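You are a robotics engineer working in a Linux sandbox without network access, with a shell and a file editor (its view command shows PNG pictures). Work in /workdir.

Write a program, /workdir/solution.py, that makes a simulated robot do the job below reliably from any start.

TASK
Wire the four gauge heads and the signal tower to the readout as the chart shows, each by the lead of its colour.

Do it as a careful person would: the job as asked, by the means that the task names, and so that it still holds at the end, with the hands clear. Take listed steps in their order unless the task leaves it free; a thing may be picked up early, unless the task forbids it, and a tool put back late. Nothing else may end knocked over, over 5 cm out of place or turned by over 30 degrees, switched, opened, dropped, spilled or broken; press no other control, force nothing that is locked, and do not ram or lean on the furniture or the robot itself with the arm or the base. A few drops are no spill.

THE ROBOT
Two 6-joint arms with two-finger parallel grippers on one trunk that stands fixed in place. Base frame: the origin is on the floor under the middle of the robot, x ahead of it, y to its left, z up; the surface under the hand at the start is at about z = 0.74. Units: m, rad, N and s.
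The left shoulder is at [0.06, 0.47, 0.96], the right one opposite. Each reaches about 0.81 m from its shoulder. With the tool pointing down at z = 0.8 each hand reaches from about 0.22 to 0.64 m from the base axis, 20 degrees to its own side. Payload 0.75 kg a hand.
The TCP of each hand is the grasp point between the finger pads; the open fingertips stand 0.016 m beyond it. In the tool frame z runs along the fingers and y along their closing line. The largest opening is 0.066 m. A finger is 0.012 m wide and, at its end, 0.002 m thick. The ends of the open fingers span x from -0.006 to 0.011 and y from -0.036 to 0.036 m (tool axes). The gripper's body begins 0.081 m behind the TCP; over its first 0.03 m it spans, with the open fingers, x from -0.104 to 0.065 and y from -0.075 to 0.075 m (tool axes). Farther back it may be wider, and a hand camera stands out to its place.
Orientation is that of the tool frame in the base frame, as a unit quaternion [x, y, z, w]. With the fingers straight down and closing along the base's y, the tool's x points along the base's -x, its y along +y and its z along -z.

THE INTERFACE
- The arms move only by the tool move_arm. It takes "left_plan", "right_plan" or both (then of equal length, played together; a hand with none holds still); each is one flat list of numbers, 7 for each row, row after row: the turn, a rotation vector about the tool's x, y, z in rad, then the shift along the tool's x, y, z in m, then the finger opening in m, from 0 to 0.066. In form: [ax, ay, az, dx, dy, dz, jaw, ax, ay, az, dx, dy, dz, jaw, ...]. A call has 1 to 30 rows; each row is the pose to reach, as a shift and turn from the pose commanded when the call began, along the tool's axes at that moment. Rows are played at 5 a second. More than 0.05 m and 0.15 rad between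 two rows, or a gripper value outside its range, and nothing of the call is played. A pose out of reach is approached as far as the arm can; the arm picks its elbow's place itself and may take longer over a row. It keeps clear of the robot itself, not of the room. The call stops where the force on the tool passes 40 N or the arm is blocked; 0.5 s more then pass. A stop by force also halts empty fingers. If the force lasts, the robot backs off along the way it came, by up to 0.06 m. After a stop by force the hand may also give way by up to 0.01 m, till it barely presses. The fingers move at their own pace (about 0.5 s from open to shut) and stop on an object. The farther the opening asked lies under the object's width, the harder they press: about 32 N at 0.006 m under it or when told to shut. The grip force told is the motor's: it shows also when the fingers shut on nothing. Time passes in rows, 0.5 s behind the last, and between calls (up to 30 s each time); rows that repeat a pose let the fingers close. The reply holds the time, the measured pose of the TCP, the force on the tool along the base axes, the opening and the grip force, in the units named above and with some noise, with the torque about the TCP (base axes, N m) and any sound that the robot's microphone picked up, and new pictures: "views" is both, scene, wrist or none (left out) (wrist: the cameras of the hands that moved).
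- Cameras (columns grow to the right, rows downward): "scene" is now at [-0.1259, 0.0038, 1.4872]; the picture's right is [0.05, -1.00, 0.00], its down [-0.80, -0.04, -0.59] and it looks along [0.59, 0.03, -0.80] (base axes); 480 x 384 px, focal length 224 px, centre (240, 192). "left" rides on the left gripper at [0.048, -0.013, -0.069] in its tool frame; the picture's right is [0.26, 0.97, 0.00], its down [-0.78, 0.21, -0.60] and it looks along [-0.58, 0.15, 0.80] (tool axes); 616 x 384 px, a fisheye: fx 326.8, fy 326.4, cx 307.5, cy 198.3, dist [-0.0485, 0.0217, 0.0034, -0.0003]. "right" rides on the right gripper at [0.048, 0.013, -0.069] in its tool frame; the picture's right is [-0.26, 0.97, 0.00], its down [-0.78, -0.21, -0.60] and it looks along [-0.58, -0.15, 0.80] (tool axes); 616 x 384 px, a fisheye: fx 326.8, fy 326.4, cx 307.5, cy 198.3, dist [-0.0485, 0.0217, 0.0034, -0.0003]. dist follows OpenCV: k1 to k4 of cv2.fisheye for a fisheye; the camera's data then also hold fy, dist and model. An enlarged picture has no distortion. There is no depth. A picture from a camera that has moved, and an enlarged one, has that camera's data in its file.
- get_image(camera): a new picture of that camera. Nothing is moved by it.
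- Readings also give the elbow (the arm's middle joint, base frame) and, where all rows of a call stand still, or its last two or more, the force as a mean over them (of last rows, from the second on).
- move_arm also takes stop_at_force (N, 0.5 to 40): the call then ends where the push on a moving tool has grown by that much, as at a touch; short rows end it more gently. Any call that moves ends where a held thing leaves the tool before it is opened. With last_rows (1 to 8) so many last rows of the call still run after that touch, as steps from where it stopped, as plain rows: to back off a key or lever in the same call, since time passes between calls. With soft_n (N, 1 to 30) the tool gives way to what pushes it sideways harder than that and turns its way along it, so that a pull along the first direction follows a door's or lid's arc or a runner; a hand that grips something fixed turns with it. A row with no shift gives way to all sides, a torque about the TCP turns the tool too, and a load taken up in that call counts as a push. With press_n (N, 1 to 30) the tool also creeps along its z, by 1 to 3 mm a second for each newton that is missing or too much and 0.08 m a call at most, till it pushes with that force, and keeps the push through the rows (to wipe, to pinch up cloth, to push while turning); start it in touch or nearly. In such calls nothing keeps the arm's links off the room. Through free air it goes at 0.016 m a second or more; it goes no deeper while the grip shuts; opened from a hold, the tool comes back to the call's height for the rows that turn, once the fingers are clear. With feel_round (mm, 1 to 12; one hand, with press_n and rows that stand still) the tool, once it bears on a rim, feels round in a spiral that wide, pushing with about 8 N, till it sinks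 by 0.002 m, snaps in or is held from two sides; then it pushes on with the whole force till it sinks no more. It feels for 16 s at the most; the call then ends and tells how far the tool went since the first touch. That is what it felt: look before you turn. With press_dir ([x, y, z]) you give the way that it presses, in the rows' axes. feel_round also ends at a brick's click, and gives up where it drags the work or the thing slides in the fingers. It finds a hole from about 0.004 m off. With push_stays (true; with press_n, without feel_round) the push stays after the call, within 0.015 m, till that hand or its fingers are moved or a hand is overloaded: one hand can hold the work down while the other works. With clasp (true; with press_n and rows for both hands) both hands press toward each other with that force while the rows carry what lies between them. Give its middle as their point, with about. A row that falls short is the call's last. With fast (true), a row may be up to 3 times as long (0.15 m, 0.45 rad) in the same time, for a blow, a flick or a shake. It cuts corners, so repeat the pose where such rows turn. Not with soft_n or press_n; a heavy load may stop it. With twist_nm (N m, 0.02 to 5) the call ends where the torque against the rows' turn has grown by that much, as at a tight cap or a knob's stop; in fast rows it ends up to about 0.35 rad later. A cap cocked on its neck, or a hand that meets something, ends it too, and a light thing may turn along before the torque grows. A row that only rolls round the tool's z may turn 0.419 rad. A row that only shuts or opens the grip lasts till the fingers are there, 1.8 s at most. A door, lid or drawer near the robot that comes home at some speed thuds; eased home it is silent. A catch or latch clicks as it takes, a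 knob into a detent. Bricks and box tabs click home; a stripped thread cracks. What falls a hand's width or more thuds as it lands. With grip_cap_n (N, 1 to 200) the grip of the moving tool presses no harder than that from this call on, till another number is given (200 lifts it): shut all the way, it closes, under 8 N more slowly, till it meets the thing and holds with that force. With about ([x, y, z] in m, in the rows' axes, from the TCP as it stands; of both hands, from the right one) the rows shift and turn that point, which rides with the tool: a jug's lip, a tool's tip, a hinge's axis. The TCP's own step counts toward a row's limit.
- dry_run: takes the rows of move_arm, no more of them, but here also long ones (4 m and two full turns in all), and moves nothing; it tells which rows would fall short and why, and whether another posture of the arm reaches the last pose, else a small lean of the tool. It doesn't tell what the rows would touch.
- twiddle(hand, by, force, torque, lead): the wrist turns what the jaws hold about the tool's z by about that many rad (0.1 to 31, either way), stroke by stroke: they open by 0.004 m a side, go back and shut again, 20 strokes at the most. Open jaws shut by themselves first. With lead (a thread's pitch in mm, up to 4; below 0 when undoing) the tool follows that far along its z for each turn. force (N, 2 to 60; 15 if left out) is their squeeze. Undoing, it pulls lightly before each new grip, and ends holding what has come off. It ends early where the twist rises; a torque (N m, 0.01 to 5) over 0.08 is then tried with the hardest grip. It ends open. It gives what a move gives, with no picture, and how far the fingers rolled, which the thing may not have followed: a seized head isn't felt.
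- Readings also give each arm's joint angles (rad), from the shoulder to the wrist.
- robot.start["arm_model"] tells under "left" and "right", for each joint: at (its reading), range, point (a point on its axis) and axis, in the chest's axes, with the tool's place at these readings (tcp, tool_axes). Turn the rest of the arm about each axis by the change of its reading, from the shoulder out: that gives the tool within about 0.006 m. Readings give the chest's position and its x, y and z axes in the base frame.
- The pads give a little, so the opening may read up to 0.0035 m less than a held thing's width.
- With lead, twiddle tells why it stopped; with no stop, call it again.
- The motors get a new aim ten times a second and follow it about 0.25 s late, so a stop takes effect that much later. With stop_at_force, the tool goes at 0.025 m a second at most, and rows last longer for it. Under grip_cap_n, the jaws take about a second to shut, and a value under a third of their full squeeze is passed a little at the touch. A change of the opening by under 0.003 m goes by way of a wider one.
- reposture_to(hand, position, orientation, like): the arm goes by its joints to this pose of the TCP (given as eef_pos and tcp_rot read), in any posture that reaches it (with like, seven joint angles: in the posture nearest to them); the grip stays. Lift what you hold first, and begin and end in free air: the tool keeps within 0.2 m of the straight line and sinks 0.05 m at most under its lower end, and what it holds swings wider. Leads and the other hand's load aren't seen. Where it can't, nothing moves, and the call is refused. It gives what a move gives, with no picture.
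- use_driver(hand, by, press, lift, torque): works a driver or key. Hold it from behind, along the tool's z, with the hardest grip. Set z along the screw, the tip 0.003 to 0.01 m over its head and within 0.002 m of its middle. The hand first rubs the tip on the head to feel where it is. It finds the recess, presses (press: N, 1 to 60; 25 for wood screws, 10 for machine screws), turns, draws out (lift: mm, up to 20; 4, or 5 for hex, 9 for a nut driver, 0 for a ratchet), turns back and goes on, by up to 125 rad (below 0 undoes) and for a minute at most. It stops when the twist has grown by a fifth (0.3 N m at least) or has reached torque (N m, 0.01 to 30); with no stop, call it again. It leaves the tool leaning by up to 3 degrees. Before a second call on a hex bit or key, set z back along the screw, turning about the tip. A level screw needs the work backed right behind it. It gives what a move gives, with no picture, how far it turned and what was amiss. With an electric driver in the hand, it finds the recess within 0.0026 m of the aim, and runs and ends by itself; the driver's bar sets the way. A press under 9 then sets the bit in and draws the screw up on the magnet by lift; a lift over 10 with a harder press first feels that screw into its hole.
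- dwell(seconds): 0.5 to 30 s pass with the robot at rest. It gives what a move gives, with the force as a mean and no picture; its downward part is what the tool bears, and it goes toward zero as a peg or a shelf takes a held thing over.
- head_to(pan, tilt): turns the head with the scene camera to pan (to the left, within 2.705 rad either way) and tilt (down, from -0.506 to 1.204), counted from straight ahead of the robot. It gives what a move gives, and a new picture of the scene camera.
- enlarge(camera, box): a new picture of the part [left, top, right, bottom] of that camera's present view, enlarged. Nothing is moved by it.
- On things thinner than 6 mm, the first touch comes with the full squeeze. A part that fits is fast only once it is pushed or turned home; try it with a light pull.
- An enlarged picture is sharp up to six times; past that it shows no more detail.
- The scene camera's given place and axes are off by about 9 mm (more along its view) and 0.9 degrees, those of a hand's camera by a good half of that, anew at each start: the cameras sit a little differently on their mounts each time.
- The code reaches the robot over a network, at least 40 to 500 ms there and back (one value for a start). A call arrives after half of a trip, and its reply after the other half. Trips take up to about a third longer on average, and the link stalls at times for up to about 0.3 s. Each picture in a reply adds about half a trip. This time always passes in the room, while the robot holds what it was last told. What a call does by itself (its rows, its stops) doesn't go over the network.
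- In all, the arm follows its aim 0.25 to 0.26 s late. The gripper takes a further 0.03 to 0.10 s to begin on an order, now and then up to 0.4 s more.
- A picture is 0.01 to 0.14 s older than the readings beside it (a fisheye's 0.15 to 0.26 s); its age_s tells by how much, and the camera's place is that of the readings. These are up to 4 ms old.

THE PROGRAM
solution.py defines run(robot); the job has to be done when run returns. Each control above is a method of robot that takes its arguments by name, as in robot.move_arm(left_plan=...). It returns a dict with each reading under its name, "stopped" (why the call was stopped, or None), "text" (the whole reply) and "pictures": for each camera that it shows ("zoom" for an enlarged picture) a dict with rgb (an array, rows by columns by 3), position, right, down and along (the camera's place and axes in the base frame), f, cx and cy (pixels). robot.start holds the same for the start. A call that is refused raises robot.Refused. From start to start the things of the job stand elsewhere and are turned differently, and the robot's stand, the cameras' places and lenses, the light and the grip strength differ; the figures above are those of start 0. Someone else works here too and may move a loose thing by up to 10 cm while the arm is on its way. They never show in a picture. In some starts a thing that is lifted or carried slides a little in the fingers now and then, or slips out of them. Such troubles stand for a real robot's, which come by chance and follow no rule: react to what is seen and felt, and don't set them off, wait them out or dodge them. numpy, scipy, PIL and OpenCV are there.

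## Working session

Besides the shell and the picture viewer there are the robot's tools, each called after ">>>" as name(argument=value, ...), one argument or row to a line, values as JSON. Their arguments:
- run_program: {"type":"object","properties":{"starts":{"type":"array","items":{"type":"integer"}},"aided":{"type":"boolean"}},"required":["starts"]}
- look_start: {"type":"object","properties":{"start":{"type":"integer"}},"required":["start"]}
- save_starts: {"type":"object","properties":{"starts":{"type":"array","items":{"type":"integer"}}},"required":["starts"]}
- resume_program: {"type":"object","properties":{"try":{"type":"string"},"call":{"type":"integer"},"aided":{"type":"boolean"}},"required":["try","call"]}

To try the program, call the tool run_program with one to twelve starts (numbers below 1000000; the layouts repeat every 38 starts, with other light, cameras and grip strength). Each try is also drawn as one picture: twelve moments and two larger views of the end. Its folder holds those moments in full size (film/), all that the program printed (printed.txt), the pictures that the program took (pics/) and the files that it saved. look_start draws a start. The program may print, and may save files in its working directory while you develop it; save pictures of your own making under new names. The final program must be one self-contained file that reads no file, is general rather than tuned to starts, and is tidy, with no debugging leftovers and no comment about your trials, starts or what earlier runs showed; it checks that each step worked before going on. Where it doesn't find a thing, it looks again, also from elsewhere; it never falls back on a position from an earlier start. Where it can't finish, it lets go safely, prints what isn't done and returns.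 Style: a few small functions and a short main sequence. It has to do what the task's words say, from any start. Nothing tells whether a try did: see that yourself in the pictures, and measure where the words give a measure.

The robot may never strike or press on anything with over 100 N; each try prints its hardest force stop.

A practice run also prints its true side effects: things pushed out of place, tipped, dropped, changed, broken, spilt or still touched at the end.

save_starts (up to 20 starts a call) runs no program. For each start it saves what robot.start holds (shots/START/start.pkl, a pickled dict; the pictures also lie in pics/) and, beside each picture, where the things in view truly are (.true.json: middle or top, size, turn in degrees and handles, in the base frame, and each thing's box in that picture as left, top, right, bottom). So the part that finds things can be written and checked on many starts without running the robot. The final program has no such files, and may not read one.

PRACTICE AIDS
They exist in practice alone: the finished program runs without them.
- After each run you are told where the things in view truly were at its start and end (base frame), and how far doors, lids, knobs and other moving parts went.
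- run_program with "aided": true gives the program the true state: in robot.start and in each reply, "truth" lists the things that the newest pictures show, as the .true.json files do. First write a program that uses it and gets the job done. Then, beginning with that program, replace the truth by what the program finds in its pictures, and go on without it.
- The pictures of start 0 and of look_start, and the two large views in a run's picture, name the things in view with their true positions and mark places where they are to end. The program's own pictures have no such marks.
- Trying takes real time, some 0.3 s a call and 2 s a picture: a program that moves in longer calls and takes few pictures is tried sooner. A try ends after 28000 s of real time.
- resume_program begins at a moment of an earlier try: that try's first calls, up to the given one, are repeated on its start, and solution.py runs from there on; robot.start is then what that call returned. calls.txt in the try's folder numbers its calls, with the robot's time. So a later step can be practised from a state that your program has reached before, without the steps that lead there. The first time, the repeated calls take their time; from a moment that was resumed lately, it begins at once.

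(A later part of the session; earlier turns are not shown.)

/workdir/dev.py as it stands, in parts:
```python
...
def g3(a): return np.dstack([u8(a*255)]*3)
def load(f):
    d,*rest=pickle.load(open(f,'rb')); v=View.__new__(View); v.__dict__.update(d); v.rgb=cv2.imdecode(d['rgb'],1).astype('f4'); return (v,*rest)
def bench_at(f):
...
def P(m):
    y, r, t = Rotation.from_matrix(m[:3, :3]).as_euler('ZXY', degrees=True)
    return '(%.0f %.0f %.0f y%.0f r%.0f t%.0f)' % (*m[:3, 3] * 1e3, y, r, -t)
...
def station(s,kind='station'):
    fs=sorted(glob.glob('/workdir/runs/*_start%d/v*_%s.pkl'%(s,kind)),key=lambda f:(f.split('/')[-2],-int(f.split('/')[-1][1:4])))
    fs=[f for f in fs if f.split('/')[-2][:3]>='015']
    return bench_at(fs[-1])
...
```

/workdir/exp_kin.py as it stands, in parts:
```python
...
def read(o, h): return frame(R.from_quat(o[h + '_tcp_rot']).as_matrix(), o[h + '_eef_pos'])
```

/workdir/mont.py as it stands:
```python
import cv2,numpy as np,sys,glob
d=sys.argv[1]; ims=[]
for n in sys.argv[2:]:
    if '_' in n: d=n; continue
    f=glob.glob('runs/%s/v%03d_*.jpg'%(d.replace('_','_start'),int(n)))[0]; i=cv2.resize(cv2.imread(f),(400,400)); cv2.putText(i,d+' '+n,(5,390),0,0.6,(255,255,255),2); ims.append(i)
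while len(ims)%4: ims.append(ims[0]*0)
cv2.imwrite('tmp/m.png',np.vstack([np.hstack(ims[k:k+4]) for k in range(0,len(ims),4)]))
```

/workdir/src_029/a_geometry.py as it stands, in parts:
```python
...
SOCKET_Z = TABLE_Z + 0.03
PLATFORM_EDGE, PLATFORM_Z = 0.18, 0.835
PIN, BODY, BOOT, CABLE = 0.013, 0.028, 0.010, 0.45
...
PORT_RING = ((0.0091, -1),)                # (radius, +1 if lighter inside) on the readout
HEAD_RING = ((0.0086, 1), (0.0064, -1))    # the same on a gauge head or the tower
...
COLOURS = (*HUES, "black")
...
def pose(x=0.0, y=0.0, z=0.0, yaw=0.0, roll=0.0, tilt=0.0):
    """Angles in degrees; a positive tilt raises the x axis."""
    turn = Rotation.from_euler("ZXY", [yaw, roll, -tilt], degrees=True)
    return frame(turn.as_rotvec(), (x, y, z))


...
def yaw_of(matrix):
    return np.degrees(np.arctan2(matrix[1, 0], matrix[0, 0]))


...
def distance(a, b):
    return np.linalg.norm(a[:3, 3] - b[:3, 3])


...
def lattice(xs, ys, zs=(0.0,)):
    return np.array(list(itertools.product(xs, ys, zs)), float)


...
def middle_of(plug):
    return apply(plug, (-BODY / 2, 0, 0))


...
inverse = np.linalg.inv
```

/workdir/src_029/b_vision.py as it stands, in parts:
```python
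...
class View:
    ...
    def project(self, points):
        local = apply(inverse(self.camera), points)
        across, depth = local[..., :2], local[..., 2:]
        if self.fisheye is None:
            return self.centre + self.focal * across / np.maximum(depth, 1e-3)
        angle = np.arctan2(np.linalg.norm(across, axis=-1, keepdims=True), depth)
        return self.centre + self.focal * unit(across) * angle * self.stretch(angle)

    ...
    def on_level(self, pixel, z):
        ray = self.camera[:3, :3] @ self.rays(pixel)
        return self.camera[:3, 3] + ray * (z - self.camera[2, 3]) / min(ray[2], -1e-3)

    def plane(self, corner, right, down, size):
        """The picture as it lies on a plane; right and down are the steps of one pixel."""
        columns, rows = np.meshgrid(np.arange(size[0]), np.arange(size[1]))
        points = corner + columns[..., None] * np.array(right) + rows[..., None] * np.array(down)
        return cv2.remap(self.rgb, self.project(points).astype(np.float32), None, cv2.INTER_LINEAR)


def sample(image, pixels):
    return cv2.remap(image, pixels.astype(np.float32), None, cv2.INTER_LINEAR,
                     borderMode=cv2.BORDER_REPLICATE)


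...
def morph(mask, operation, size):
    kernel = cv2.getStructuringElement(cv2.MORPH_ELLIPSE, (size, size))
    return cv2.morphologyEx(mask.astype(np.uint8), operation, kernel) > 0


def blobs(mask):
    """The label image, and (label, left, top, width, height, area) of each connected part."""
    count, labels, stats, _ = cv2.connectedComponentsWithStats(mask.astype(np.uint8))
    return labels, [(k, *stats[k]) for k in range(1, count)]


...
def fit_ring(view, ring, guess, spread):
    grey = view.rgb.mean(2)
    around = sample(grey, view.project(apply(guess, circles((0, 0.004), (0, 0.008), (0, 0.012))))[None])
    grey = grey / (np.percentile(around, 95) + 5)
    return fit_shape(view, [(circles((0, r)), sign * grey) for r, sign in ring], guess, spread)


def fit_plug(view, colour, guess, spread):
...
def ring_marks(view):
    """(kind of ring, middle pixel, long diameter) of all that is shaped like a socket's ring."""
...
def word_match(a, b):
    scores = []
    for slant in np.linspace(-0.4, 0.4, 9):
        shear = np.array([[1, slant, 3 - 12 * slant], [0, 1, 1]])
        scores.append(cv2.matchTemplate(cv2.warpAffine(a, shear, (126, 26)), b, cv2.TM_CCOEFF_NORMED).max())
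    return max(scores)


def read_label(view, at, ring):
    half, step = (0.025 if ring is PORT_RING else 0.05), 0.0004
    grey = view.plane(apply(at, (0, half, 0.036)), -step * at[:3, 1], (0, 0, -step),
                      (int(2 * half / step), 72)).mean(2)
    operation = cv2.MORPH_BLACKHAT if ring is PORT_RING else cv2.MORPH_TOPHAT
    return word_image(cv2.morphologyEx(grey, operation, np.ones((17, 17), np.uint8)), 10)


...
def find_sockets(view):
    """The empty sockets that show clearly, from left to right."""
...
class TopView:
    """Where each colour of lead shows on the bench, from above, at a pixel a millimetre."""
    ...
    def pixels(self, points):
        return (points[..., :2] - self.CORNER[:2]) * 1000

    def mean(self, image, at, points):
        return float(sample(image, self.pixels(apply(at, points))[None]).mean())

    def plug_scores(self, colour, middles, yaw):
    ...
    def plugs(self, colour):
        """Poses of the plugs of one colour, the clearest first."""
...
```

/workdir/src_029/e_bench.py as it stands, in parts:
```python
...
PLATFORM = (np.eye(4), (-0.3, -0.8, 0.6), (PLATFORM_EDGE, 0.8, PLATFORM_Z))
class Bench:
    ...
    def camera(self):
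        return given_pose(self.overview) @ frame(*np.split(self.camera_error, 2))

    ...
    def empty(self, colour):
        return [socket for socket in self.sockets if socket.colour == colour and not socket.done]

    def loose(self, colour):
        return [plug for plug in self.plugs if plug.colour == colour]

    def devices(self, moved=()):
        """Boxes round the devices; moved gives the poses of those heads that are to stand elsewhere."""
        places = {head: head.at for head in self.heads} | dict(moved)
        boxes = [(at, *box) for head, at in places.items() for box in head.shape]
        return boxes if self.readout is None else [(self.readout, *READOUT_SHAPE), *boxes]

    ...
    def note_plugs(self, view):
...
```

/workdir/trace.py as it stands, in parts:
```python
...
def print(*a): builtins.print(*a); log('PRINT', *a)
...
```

View /workdir/tmp/m2.png

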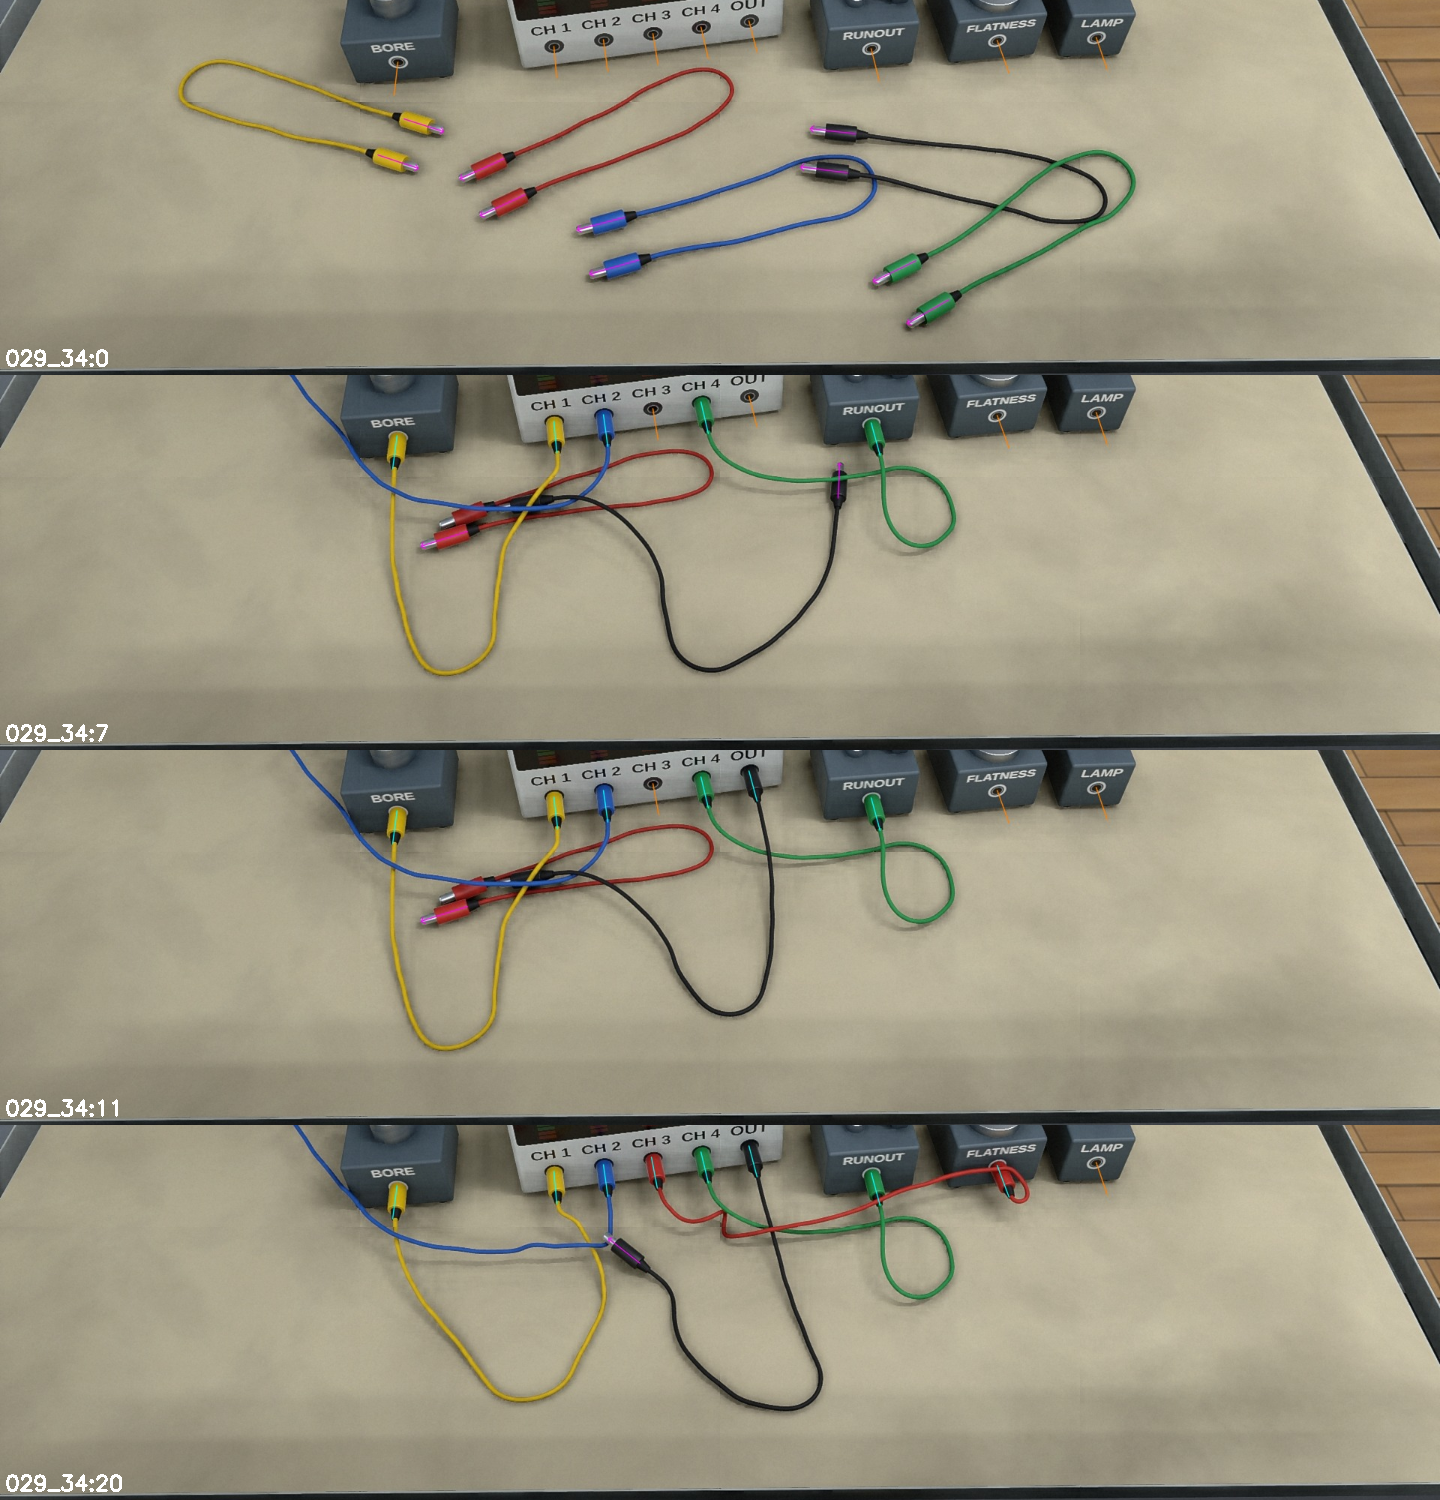

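View /workdir/tmp/m.png

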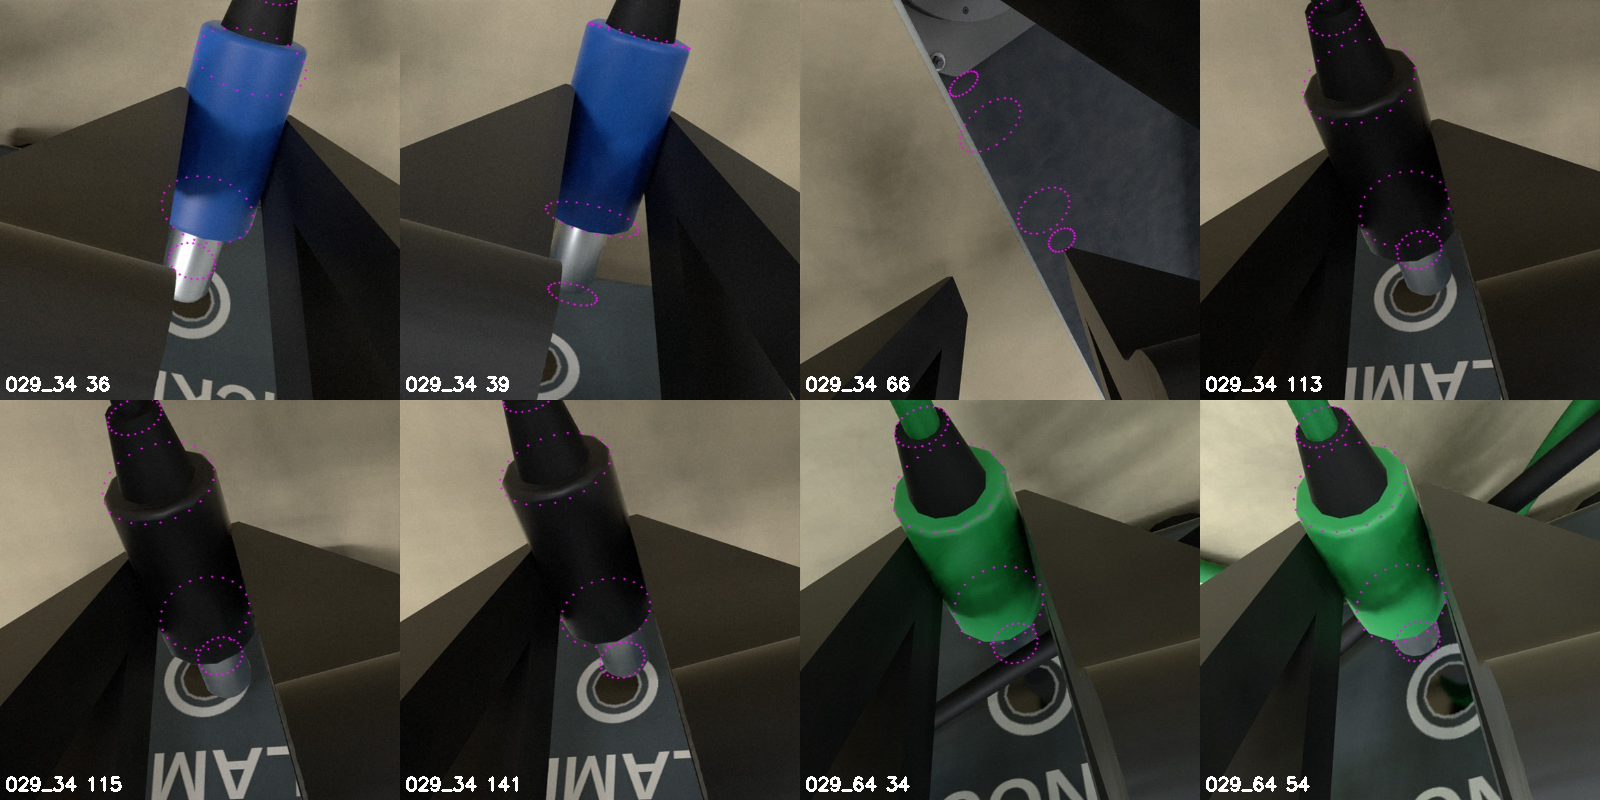

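```bash
cd /workdir && cat dev.py; cat > an16.py <<'E'
import re,glob,numpy as np
rows=[]
for d in sorted(glob.glob('runs/02[4-9]_*')+glob.glob('runs/03*')):
    try: L=open(d+'/out.txt').read().split('\n')
    except: continue
    k=0
    for i,l in enumerate(L):
        if ' MOVE ' in l: k=0
        m=re.search(r'ring(\d) v(\d+)\S+ \(.*?\) d \((\S+) (\S+) (\S+) y(\S+) .*f (\S+)',l)
        if m:
            res=next((x.split('ENTER')[1].split()[0] if 'ENTER' in x else 'X' for x in L[i:] if 'ENTER' in x or 'PRINT' in x),'?')
            rows.append((d[5:].replace('start',''),m.group(2),int(m.group(1)),k,*map(float,m.groups()[2:]),res)); k+=1
a=np.array([r[3:9] for r in rows]); print(len(a))
k=a[:,0]==0
print(np.percentile(np.abs(a[k,1:5]),[50,90,99],axis=0), np.percentile(a[k,5],[1,5,25,50]))
for r in rows:
    if np.linalg.norm(r[4:7])>6 or abs(r[7])>6: print(*r)
E
python3 an16.py
```

```text
import glob, pickle, time, sys
exec(''.join(open(f).read() for f in sorted(glob.glob('/workdir/src/*.py'))))
from mont import mont
np.set_printoptions(precision=3,suppress=True,linewidth=170)
def u8(a): return np.clip(a,0,255).astype('u1')
def g3(a): return np.dstack([u8(a*255)]*3)
def load(f):
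    d,*rest=pickle.load(open(f,'rb')); v=View.__new__(View); v.__dict__.update(d); v.rgb=cv2.imdecode(d['rgb'],1).astype('f4'); return (v,*rest)
def bench_at(f):
    import os
    v,st=load(f)
    class R:
        start=pickle.load(open(os.path.dirname(f)+'/start.pkl','rb'))
        def head_to(s,**k): return s.start
    b=Bench(R()); b.photograph=lambda *a: v
    S=sorted([Socket(x[0],(PORT_RING,HEAD_RING)[x[1]-1],x[2],x[3] if isinstance(x[3],list) else TOWER if x[-2]=='black' else shape_behind(v,x[0]),*x[-2:]) for x in st['sockets']],key=lambda s:-s.at[1,3])
    b.ports=[s for s in S if s.ring is PORT_RING]; b.heads=[s for s in S if s.ring is HEAD_RING]; b.align_ports(b.ports)
    for a,e,m in zip(b.arms,st['errors'],st['mounts']): a.errors,a.mount=e,m
    return b,v
def P(m):
    y, r, t = Rotation.from_matrix(m[:3, :3]).as_euler('ZXY', degrees=True)
    return '(%.0f %.0f %.0f y%.0f r%.0f t%.0f)' % (*m[:3, 3] * 1e3, y, r, -t)
def M(m): return m and ' '.join([m.pick.arm.side,m.plug.colour,P(m.pick.at),P(m.pick.grip),m.action.__name__,'%.1f'%m.cost,P(m.place.at)])
def station(s,kind='station'):
    fs=sorted(glob.glob('/workdir/runs/*_start%d/v*_%s.pkl'%(s,kind)),key=lambda f:(f.split('/')[-2],-int(f.split('/')[-1][1:4])))
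    fs=[f for f in fs if f.split('/')[-2][:3]>='015']
    return bench_at(fs[-1])
def SH(s): return 'tower' if s.shape == TOWER else 'low' if s.shape == LOW_HEAD else 'tall'
1304
[[ 1.4    0.4    0.5    0.3  ]
 [ 2.5    1.2    1.4    0.9  ]
 [ 7.126  2.452 10.426  2.126]] [0.2748 0.427  0.62   0.74  ]
024_24 045 1 0 3.3 -5.2 1.5 -0.2 0.17 False
026_26 072 1 0 -7.1 1.3 10.5 2.0 0.99 False
026_26 123 1 0 -7.1 2.3 11.2 1.7 0.89 False
026_26 156 1 0 -6.0 1.6 10.4 1.3 0.78 True
026_26 181 1 0 -4.3 2.0 7.6 1.7 0.82 True
026_26 201 1 0 -5.7 2.0 8.7 2.1 1.0 False
026_26 229 1 0 -7.1 2.2 11.4 2.0 1.0 False
026_26 257 1 0 -7.3 1.9 10.7 1.8 1.0 False
026_26 291 1 0 -7.2 1.9 11.0 1.8 1.0 False
026_26 319 1 0 -4.5 1.4 8.0 2.2 0.71 False
026_26 343 1 0 -5.5 2.2 8.6 2.0 0.9 False
028_18 017 2 0 23.6 1.1 -1.9 -0.6 1.0 True
029_35 064 2 6 9.2 -1.5 -3.6 -10.3 0.6 False
029_35 137 2 1 9.2 1.9 -3.8 -6.2 0.22 X
029_35 139 2 2 8.9 1.7 -3.0 -5.9 0.12 X
029_37 078 1 0 7.5 1.0 -0.8 5.3 0.53 False
029_64 031 2 0 10.4 -2.3 -3.7 -6.3 0.56 False
029_64 035 2 2 5.6 -1.4 -2.3 -2.7 0.61 False
029_64 039 2 4 9.6 -2.2 -3.4 -2.2 0.58 X
```

```bash
cd /workdir && mv mont.py cl.py && grep -ho "mont([^)]*)" *.py | sort | uniq -c | sort -rn | head -5; cat > mont.py <<'E'
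import cv2,numpy as np
def mont(ims,cols=4,out='tmp/m.png',size=None):
    ims=[np.clip(i,0,255).astype('u1') for i in ims]; h,w=size[::-1] if size else ims[0].shape[:2]; ims=[cv2.resize(i,(w,h)) for i in ims]
    while len(ims)%cols: ims.append(ims[0]*0)
    cv2.imwrite(out,np.vstack([np.hstack(ims[k:k+cols]) for k in range(0,len(ims),cols)])[...,::-1])
E
cat > t30.py <<'E'
from dev import *
for d,n in (('029_start35',64),('029_start64',31),('029_start64',35),('029_start64',39),('029_start37',78),('028_start18',17),('026_start26',72)):
    v,k,guess,spread,at,hand=load('runs/%s/v%03d_ring.pkl'%(d,n)); ring=(PORT_RING,HEAD_RING)[k-1]
    print(d,n,[(P(inverse(guess)@a),round(f,2)) for dd in (0.004,0.0015) for a,f in [fit_ring(v,ring,guess,(0,0,12*dd,dd,dd,.7*dd))]])
# seated plugs
import collections
res=[]
for d in sorted(glob.glob('runs/02[89]_*')):
    f=sorted(glob.glob(d+'/v*_survey.pkl'))[-1]; b,v=bench_at(f); t=time.time(); o=[]
    for s in b.heads:
        if s.done:
            at,found=fit_plug(v,s.colour,s.at,(0,0,0.1,0.005,0.005,0)); w=read_label(v,at,s.ring)
            o.append('%s %.2f/%.2f d%.0f y%.0f;'%(s.colour[:3],found,word_match(w,s.word) if w is not None else 0,1e3*distance(at,s.at),yaw_of(inverse(s.at)@at)))
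    print(d[5:],*o,'%.1f'%(time.time()-t))
E
python3 t30.py
```

```text
      1 mont(ims[::2][:12],'tmp/m.png',4,.75)
      1 mont(ims,'tmp/m.png',int(sys.argv[3])
      1 mont(ims,'tmp/m.png',8,1.2)
      1 mont(ims,'tmp/m.png',6,1)
      1 mont(ims,'tmp/m.png',4,0.7)
029_start35 64 [('(9 -1 -4 y-10 r0 t-0)', np.float64(0.6)), ('(-0 0 0 y-0 r0 t-0)', np.float64(0.53))]
029_start64 31 [('(10 -2 -4 y-6 r0 t-0)', np.float64(0.53)), ('(2 -1 -0 y-0 r0 t-0)', np.float64(0.44))]
029_start64 35 [('(6 -1 -2 y-3 r0 t-0)', np.float64(0.62)), ('(3 -1 -1 y-1 r0 t-0)', np.float64(0.59))]
029_start64 39 [('(10 -2 -3 y-2 r0 t-0)', np.float64(0.57)), ('(2 -1 -0 y1 r0 t-0)', np.float64(0.53))]
029_start37 78 [('(7 1 -1 y5 r0 t-0)', np.float64(0.54)), ('(1 0 1 y0 r0 t-0)', np.float64(0.51))]
028_start18 17 [('(24 1 -2 y-1 r0 t-0)', np.float64(1.0)), ('(-2 4 -1 y-0 r0 t-0)', np.float64(0.13))]
026_start26 72 [('(-7 1 11 y2 r0 t-0)', np.float64(1.0)), ('(2 3 5 y-1 r0 t-0)', np.float64(0.38))]
028_start11 blu 0.76/0.95 d2 y-0; yel 0.69/0.95 d2 y-0; gre 0.71/0.99 d1 y1; red 0.81/0.87 d2 y1; bla 0.50/0.91 d1 y1; 0.7
028_start18 blu 0.63/0.92 d3 y0; yel 0.70/0.95 d3 y1; gre 0.75/0.97 d2 y-1; red 0.78/0.41 d2 y-1; bla 0.59/0.37 d3 y4; 0.7
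028_start19 blu 0.69/0.96 d2 y0; yel 0.79/0.98 d1 y-2; gre 0.71/0.97 d2 y-1; red 0.78/0.96 d1 y-1; bla 0.38/0.00 d14 y-3; 0.7
028_start21 blu 0.78/0.90 d1 y0; yel 0.71/0.93 d2 y-1; gre 0.75/0.96 d1 y-1; bla 0.44/0.32 d2 y-2; red 0.85/0.96 d1 y-0; 0.6
028_start26 blu 0.67/0.98 d1 y-1; yel 0.59/0.98 d1 y1; gre 0.51/0.84 d3 y4; bla 0.51/0.98 d4 y3; red 0.74/0.95 d3 y-2; 0.7
028_start8 yel 0.69/0.99 d2 y-2; gre 0.77/0.99 d2 y-2; red 0.86/0.94 d2 y0; bla 0.60/0.55 d7 y4; 0.6
029_start28 blu 0.63/0.99 d0 y1; yel 0.69/0.99 d1 y-1; gre 0.69/0.96 d1 y-1; red 0.67/0.99 d2 y-2; bla 0.53/0.99 d2 y-3; 0.8
029_start29 blu 0.71/0.91 d1 y-1; yel 0.60/0.97 d2 y1; gre 0.67/0.97 d2 y-3; red 0.80/0.96 d2 y-2; bla 0.59/0.96 d1 y-2; 0.6
029_start30 blu 0.68/0.99 d3 y0; yel 0.81/0.98 d4 y-1; gre 0.74/0.98 d2 y-1; red 0.82/0.86 d2 y-0; bla 0.57/0.37 d1 y2; 0.7
029_start31 blu 0.65/0.98 d1 y-1; yel 0.65/0.98 d1 y-1; gre 0.65/0.91 d3 y0; red 0.78/0.96 d2 y1; bla 0.51/0.98 d1 y-2; 0.8
029_start32 blu 0.53/0.98 d2 y0; yel 0.53/0.96 d2 y0; gre 0.63/0.99 d12 y-6; red 0.58/0.49 d2 y-0; bla 0.03/0.00 d4 y3; 0.7
029_start33 blu 0.65/0.98 d1 y0; yel 0.62/0.95 d2 y-1; gre 0.74/0.97 d2 y-2; red 0.69/0.64 d3 y-1; bla 0.42/0.41 d9 y-11; 0.7
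029_start34 blu 0.78/0.80 d4 y3; yel 0.65/0.95 d3 y0; gre 0.61/0.99 d2 y-2; red 0.74/0.98 d1 y4; bla 0.60/0.99 d1 y-2; 0.7
029_start35 blu 0.78/0.92 d2 y6; yel 0.70/0.98 d1 y1; gre 0.73/0.97 d5 y-3; red 0.77/0.97 d3 y-0; bla 0.20/0.00 d4 y-9; 0.7
029_start36 blu 0.64/0.87 d2 y1; yel 0.56/0.96 d3 y-0; gre 0.61/0.98 d1 y-1; red 0.57/0.99 d1 y-1; bla 0.56/0.99 d2 y-1; 0.7
029_start37 blu 0.68/0.92 d2 y1; yel 0.74/0.95 d2 y1; gre 0.80/0.96 d1 y-1; red 0.83/0.44 d1 y-1; bla 0.52/0.96 d0 y0; 0.7
029_start46 blu 0.57/0.93 d3 y-2; yel 0.67/0.99 d3 y-1; gre 0.67/0.97 d2 y-1; red 0.73/0.95 d1 y1; bla 0.50/0.39 d9 y-16; 0.6
029_start64 blu 0.57/0.96 d1 y2; yel 0.56/0.97 d2 y0; gre 0.47/0.97 d4 y-1; bla 0.40/0.95 d6 y-1; red 0.64/0.97 d3 y-4; 0.7
```

```bash
cd /workdir && cat runs/0[12]*/out.txt | grep -o "heard: [^']*" | sort | uniq -c; grep -l "heard:.*pop" runs/*/out.txt; cat > t31.py <<'E'
from dev import *
b,v=bench_at('runs/029_start32/v030_survey.pkl'); tower=[h for h in b.heads if h.colour=='black'][0]
for ring,pixel,dia in ring_marks(v):
    place=v.on_level(pixel,SOCKET_Z)
    if place[1]<-0.25:
        print(len(ring),place,dia / v.focal[0] * np.linalg.norm(place - v.camera[:3, 3]))
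        for yaw in (-60,-20,20,60):
            at,f=fit_ring(v, ring, pose(*place, yaw), (0, 0, 0.25, 0.001, 0.001, 0)); w=read_label(v,at,ring); print(P(at),f,w is not None and word_match(w,tower.word))
print([P(s.at) for s in find_sockets(v)])
E
python3 t31.py
```

```text
      4 heard: pop
    625 heard: snap
      2 heard: thud
runs/015_start2/out.txt
runs/023_start21/out.txt
runs/027_start26/out.txt
runs/029_start32/out.txt
2 [ 0.499 -0.289  0.77 ] 0.018088634296954717
(499 -289 770 y-62 r0 t-0) 0.9930555555555556 0.40395012
(499 -289 770 y-62 r0 t-0) 0.9930555555555556 0.39786783
(499 -289 770 y-62 r0 t-0) 0.9930555555555556 0.40216458
(499 -289 770 y117 r0 t-0) 1.0 0.19057469
2 [ 0.537 -0.259  0.77 ] 0.01846056893678719
(537 -259 770 y3 r0 t-0) 1.0 0.29048884
(537 -259 770 y3 r0 t-0) 1.0 0.2913891
(537 -259 770 y3 r0 t-0) 1.0 0.29324606
(537 -259 770 y3 r0 t-0) 1.0 0.29773334
2 [ 0.633 -0.279  0.77 ] 0.07465327502860611
(634 -279 770 y-43 r0 t-0) 0.3333333333333333 False
(634 -279 770 y-39 r0 t-0) 0.3263888888888889 False
(630 -280 770 y24 r0 t-0) 0.3125 False
(631 -280 770 y26 r0 t-0) 0.2847222222222222 False
['(625 406 770 y28 r0 t-0)', '(520 257 770 y8 r0 t-0)', '(540 154 770 y-1 r0 t-0)', '(540 108 770 y-1 r0 t-0)', '(541 62 770 y-0 r0 t-0)', '(542 16 770 y1 r0 t-0)', '(537 -259 770 y3 r0 t-0)', '(499 -289 770 y-62 r0 t-0)']
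```

```bash
cd /workdir && cat > t32.py <<'E'
from dev import *
b,v=bench_at('runs/029_start34/v065_survey.pkl')
top=TopView(v,[PLATFORM,*b.devices()])
for at in top.plugs('black'): print(P(at), top.plug_scores('black',top.pixels(middle_of(at))[None],yaw_of(at)), fit_plug(v,'black',at,(0, 0, 0.06, 0.0015, 0.0015, 0))[1])
rgb=v.plane(top.CORNER,(0.001,0,0),(0,0.001,0),(700,1400))
sl=np.s_[500:1000,60:440]
mont([rgb[sl],g3(top.maps['black'])[sl],g3(top.inland)[sl],g3(top.bare)[sl]],4)
# platform edge in all runs
for s in range(0,38,2):
    try: b,v=station(s,'survey')
    except Exception as e: continue
    o=[]
    for y in (-0.3,0,0.3):
        xs=np.arange(0.16,0.21,0.0005); g=sample(v.rgb,v.project(lattice(xs,(y,),(PLATFORM_Z,)))[None])[0]; r=(g[:,0]+3)/(g[:,2]+3)
        ref=r[-8:].mean(); k=np.flatnonzero(r<ref*0.9); o.append(xs[k.max()]*1e3 if len(k) else 0); o.append(xs[np.flatnonzero(v.project(lattice(xs,(y,),(PLATFORM_Z,)))[:,1]<v.rgb.shape[0]).min()]*1e3)
    print(s,np.round(o),end='; ')
E
python3 t32.py
```

```text
(483 -104 747 y-5 r0 t-0) [1.664] 0.5486111111111112
0 [186. 163. 185. 161. 184. 160.]; 2 [179. 166. 210. 165. 185. 164.]; 4 [188. 168. 187. 163. 187. 160.]; 6 [181. 162. 184. 162. 187. 162.]; 8 [195. 165. 190. 162. 186. 160.]; 10 [191. 168. 190. 163. 188. 160.]; 12 [185. 162. 184. 163. 183. 164.]; 14 [182. 163. 183. 163. 184. 163.]; 16 [176. 164. 208. 163. 182. 162.]; 18 [206. 162. 194. 164. 193. 166.]; 20 [190. 165. 188. 162. 186. 160.]; 22 [177. 167. 195. 164. 173. 161.]; 24 [189. 168. 186. 162. 182. 160.]; 26 [183. 161. 183. 162. 182. 164.]; 28 [186. 160. 186. 162. 187. 166.]; 30 [185. 160. 185. 160. 184. 160.]; 32 [181. 160. 184. 162. 187. 166.]; 34 [183. 161. 181. 162. 179. 163.]; 36 [176. 162. 200. 163. 172. 164.]; 
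```

View /workdir/tmp/m.png

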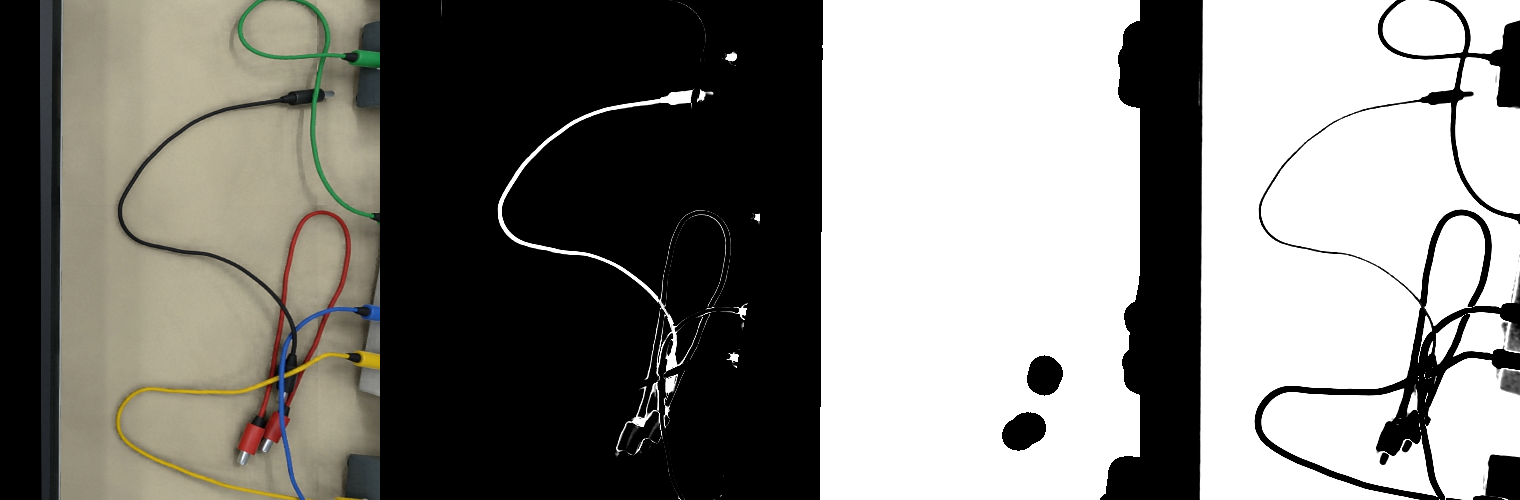

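```bash
cd /workdir && cat > t33.py <<'E'
from dev import *
def cands(self,colour,n=4):
    thick = morph(morph(self.maps[colour] > 0.4, cv2.MORPH_CLOSE, 7), cv2.MORPH_OPEN, 7)
    labels,parts=blobs(~self.inland); inland=self.inland|np.isin(labels,[p[0] for p in parts if p[5]<3000])
    middles = np.argwhere(thick & (inland | (colour != "black")))[:30000, ::-1]
    if not len(middles): return []
    yaws = np.arange(-180, 180, 5)
    scores = np.array([self.plug_scores(colour, middles, yaw) for yaw in yaws]); found=[]
    while scores.max() > 0.9:
        turn, k = np.unravel_index(scores.argmax(), scores.shape)
        found.append((scores.max(),pose(*(self.CORNER + (*middles[k] / 1000, 0)), yaws[turn]) @ pose(BODY / 2)))
        scores[:, np.linalg.norm(middles - middles[k], axis=1) < 14] = 0
    return found
import re
for d in sorted(glob.glob('runs/02[4-9]_*')):
    last=None
    for l in open(d+'/out.txt'):
        m=re.search(r'SURVEY (\S+).jpg done (\d+) plugs (\d+)',l)
        if m and int(m[2])+int(m[3])<10 and last!=(m[2],m[3]):
            last=(m[2],m[3]); b,v=bench_at(d+'/'+m[1]+'.pkl'); b.plugs=[]; top=b.note_plugs(v)
            for c in COLOURS:
                if len(b.loose(c))<len(b.empty(c)):
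                    known=[v.on_level(v.project(middle_of(s.at)),0.747) for s in b.sockets if s.done and s.colour==c]+[middle_of(p.at) for p in b.loose(c)]
                    print(d[5:],m[1][:4],c,len(b.empty(c))-len(b.loose(c)),['%.2f %s f%.2f'%(s,P(at)[:-12],fit_plug(v,c,at,(0, 0, 0.06, 0.0015, 0.0015, 0))[1]) for s,at in cands(top,c) if all(np.linalg.norm(middle_of(at)-k)>0.026 for k in known)][:3])
E
python3 t33.py
```

```text
026_start26 v050 red 1 ['1.36 (412 61 747  f0.22', '1.04 (444 -34 747 y f0.24', '1.03 (493 23 747 f0.22']
026_start26 v050 black 1 ['1.48 (689 460 747 f0.28', '1.44 (432 -176 747 f0.29', '1.36 (646 442 747 y f0.35']
026_start26 v051 red 1 ['1.32 (414 86 747 f0.26']
026_start26 v059 red 1 ['1.34 (414 86 747 f0.25']
026_start26 v067 red 1 ['1.33 (415 86 747 f0.26']
026_start26 v116 red 1 ['1.27 (339 -105 747 y f0.37', '1.16 (354 -147 747  f0.29', '1.04 (367 -9 747 f0.29']
026_start26 v167 red 1 ['1.23 (357 -139 747  f0.24', '1.17 (354 -81 747 f0.26', '0.99 (366 -16 747 f0.27']
026_start26 v196 red 1 ['1.26 (361 -143 747  f0.23', '1.09 (359 -107 747  f0.26']
027_start22 v021 green 1 ['1.57 (388 -261 747 f0.52', '1.28 (352 -347 747 y f0.35', '0.99 (701 -444 747 y f0.25']
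027_start22 v044 green 1 ['1.56 (389 -247 747 f0.53', '0.99 (381 -261 747 y f0.25', '0.98 (702 -444 747 y f0.28']
027_start26 v188 black 1 ['1.38 (380 -224 747 y f0.46', '1.33 (438 -225 747 f0.42', '1.27 (463 -128 747 y f0.33']
027_start26 v197 black 1 ['1.37 (429 -228 747 f0.45', '1.19 (375 -224 747 y f0.45', '1.15 (355 -184 747  f0.35']
028_start11 v020 green 1 ['1.56 (521 -114 747 f0.60', '1.20 (514 -156 747  f0.27']
029_start34 v041 red 1 ['1.49 (428 238 747  f0.50', '1.14 (762 -422 747  f0.22', '1.10 (756 -441 747  f0.22']
029_start34 v049 red 1 ['1.56 (428 238 747  f0.47', '1.14 (762 -422 747  f0.23', '1.10 (755 -441 747  f0.20']
029_start34 v049 black 1 ['1.25 (452 191 747 f0.43', '1.08 (457 144 747  f0.44', '1.07 (444 123 747 y f0.43']
029_start34 v057 red 1 ['1.55 (428 238 747  f0.49', '1.14 (762 -422 747  f0.23', '1.10 (756 -441 747  f0.22']
029_start34 v057 black 1 ['1.22 (452 191 747 f0.45', '1.11 (457 144 747  f0.47', '1.09 (444 123 747 y f0.42']
029_start34 v065 red 1 ['1.55 (428 238 747  f0.51', '1.14 (762 -422 747  f0.21', '1.10 (756 -441 747  f0.22']
029_start34 v065 black 1 ['1.22 (452 191 747 f0.47', '1.10 (457 144 747  f0.35', '1.09 (444 122 747 y f0.37']
029_start34 v078 red 1 ['1.54 (428 238 747  f0.50', '1.14 (762 -422 747  f0.22', '1.10 (756 -441 747  f0.22']
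029_start34 v078 black 1 ['1.21 (452 191 747 f0.47', '1.15 (444 123 747 y f0.47', '1.10 (552 -28 747 f0.22']
029_start34 v095 black 1 ['1.27 (437 141 747  f0.56', '1.14 (552 -31 747 f0.21', '1.12 (444 159 747 f0.38']
029_start35 v197 blue 1 ['1.59 (317 326 747 f0.56', '1.48 (462 46 747 f0.38', '1.19 (461 32 747 f0.27']
```

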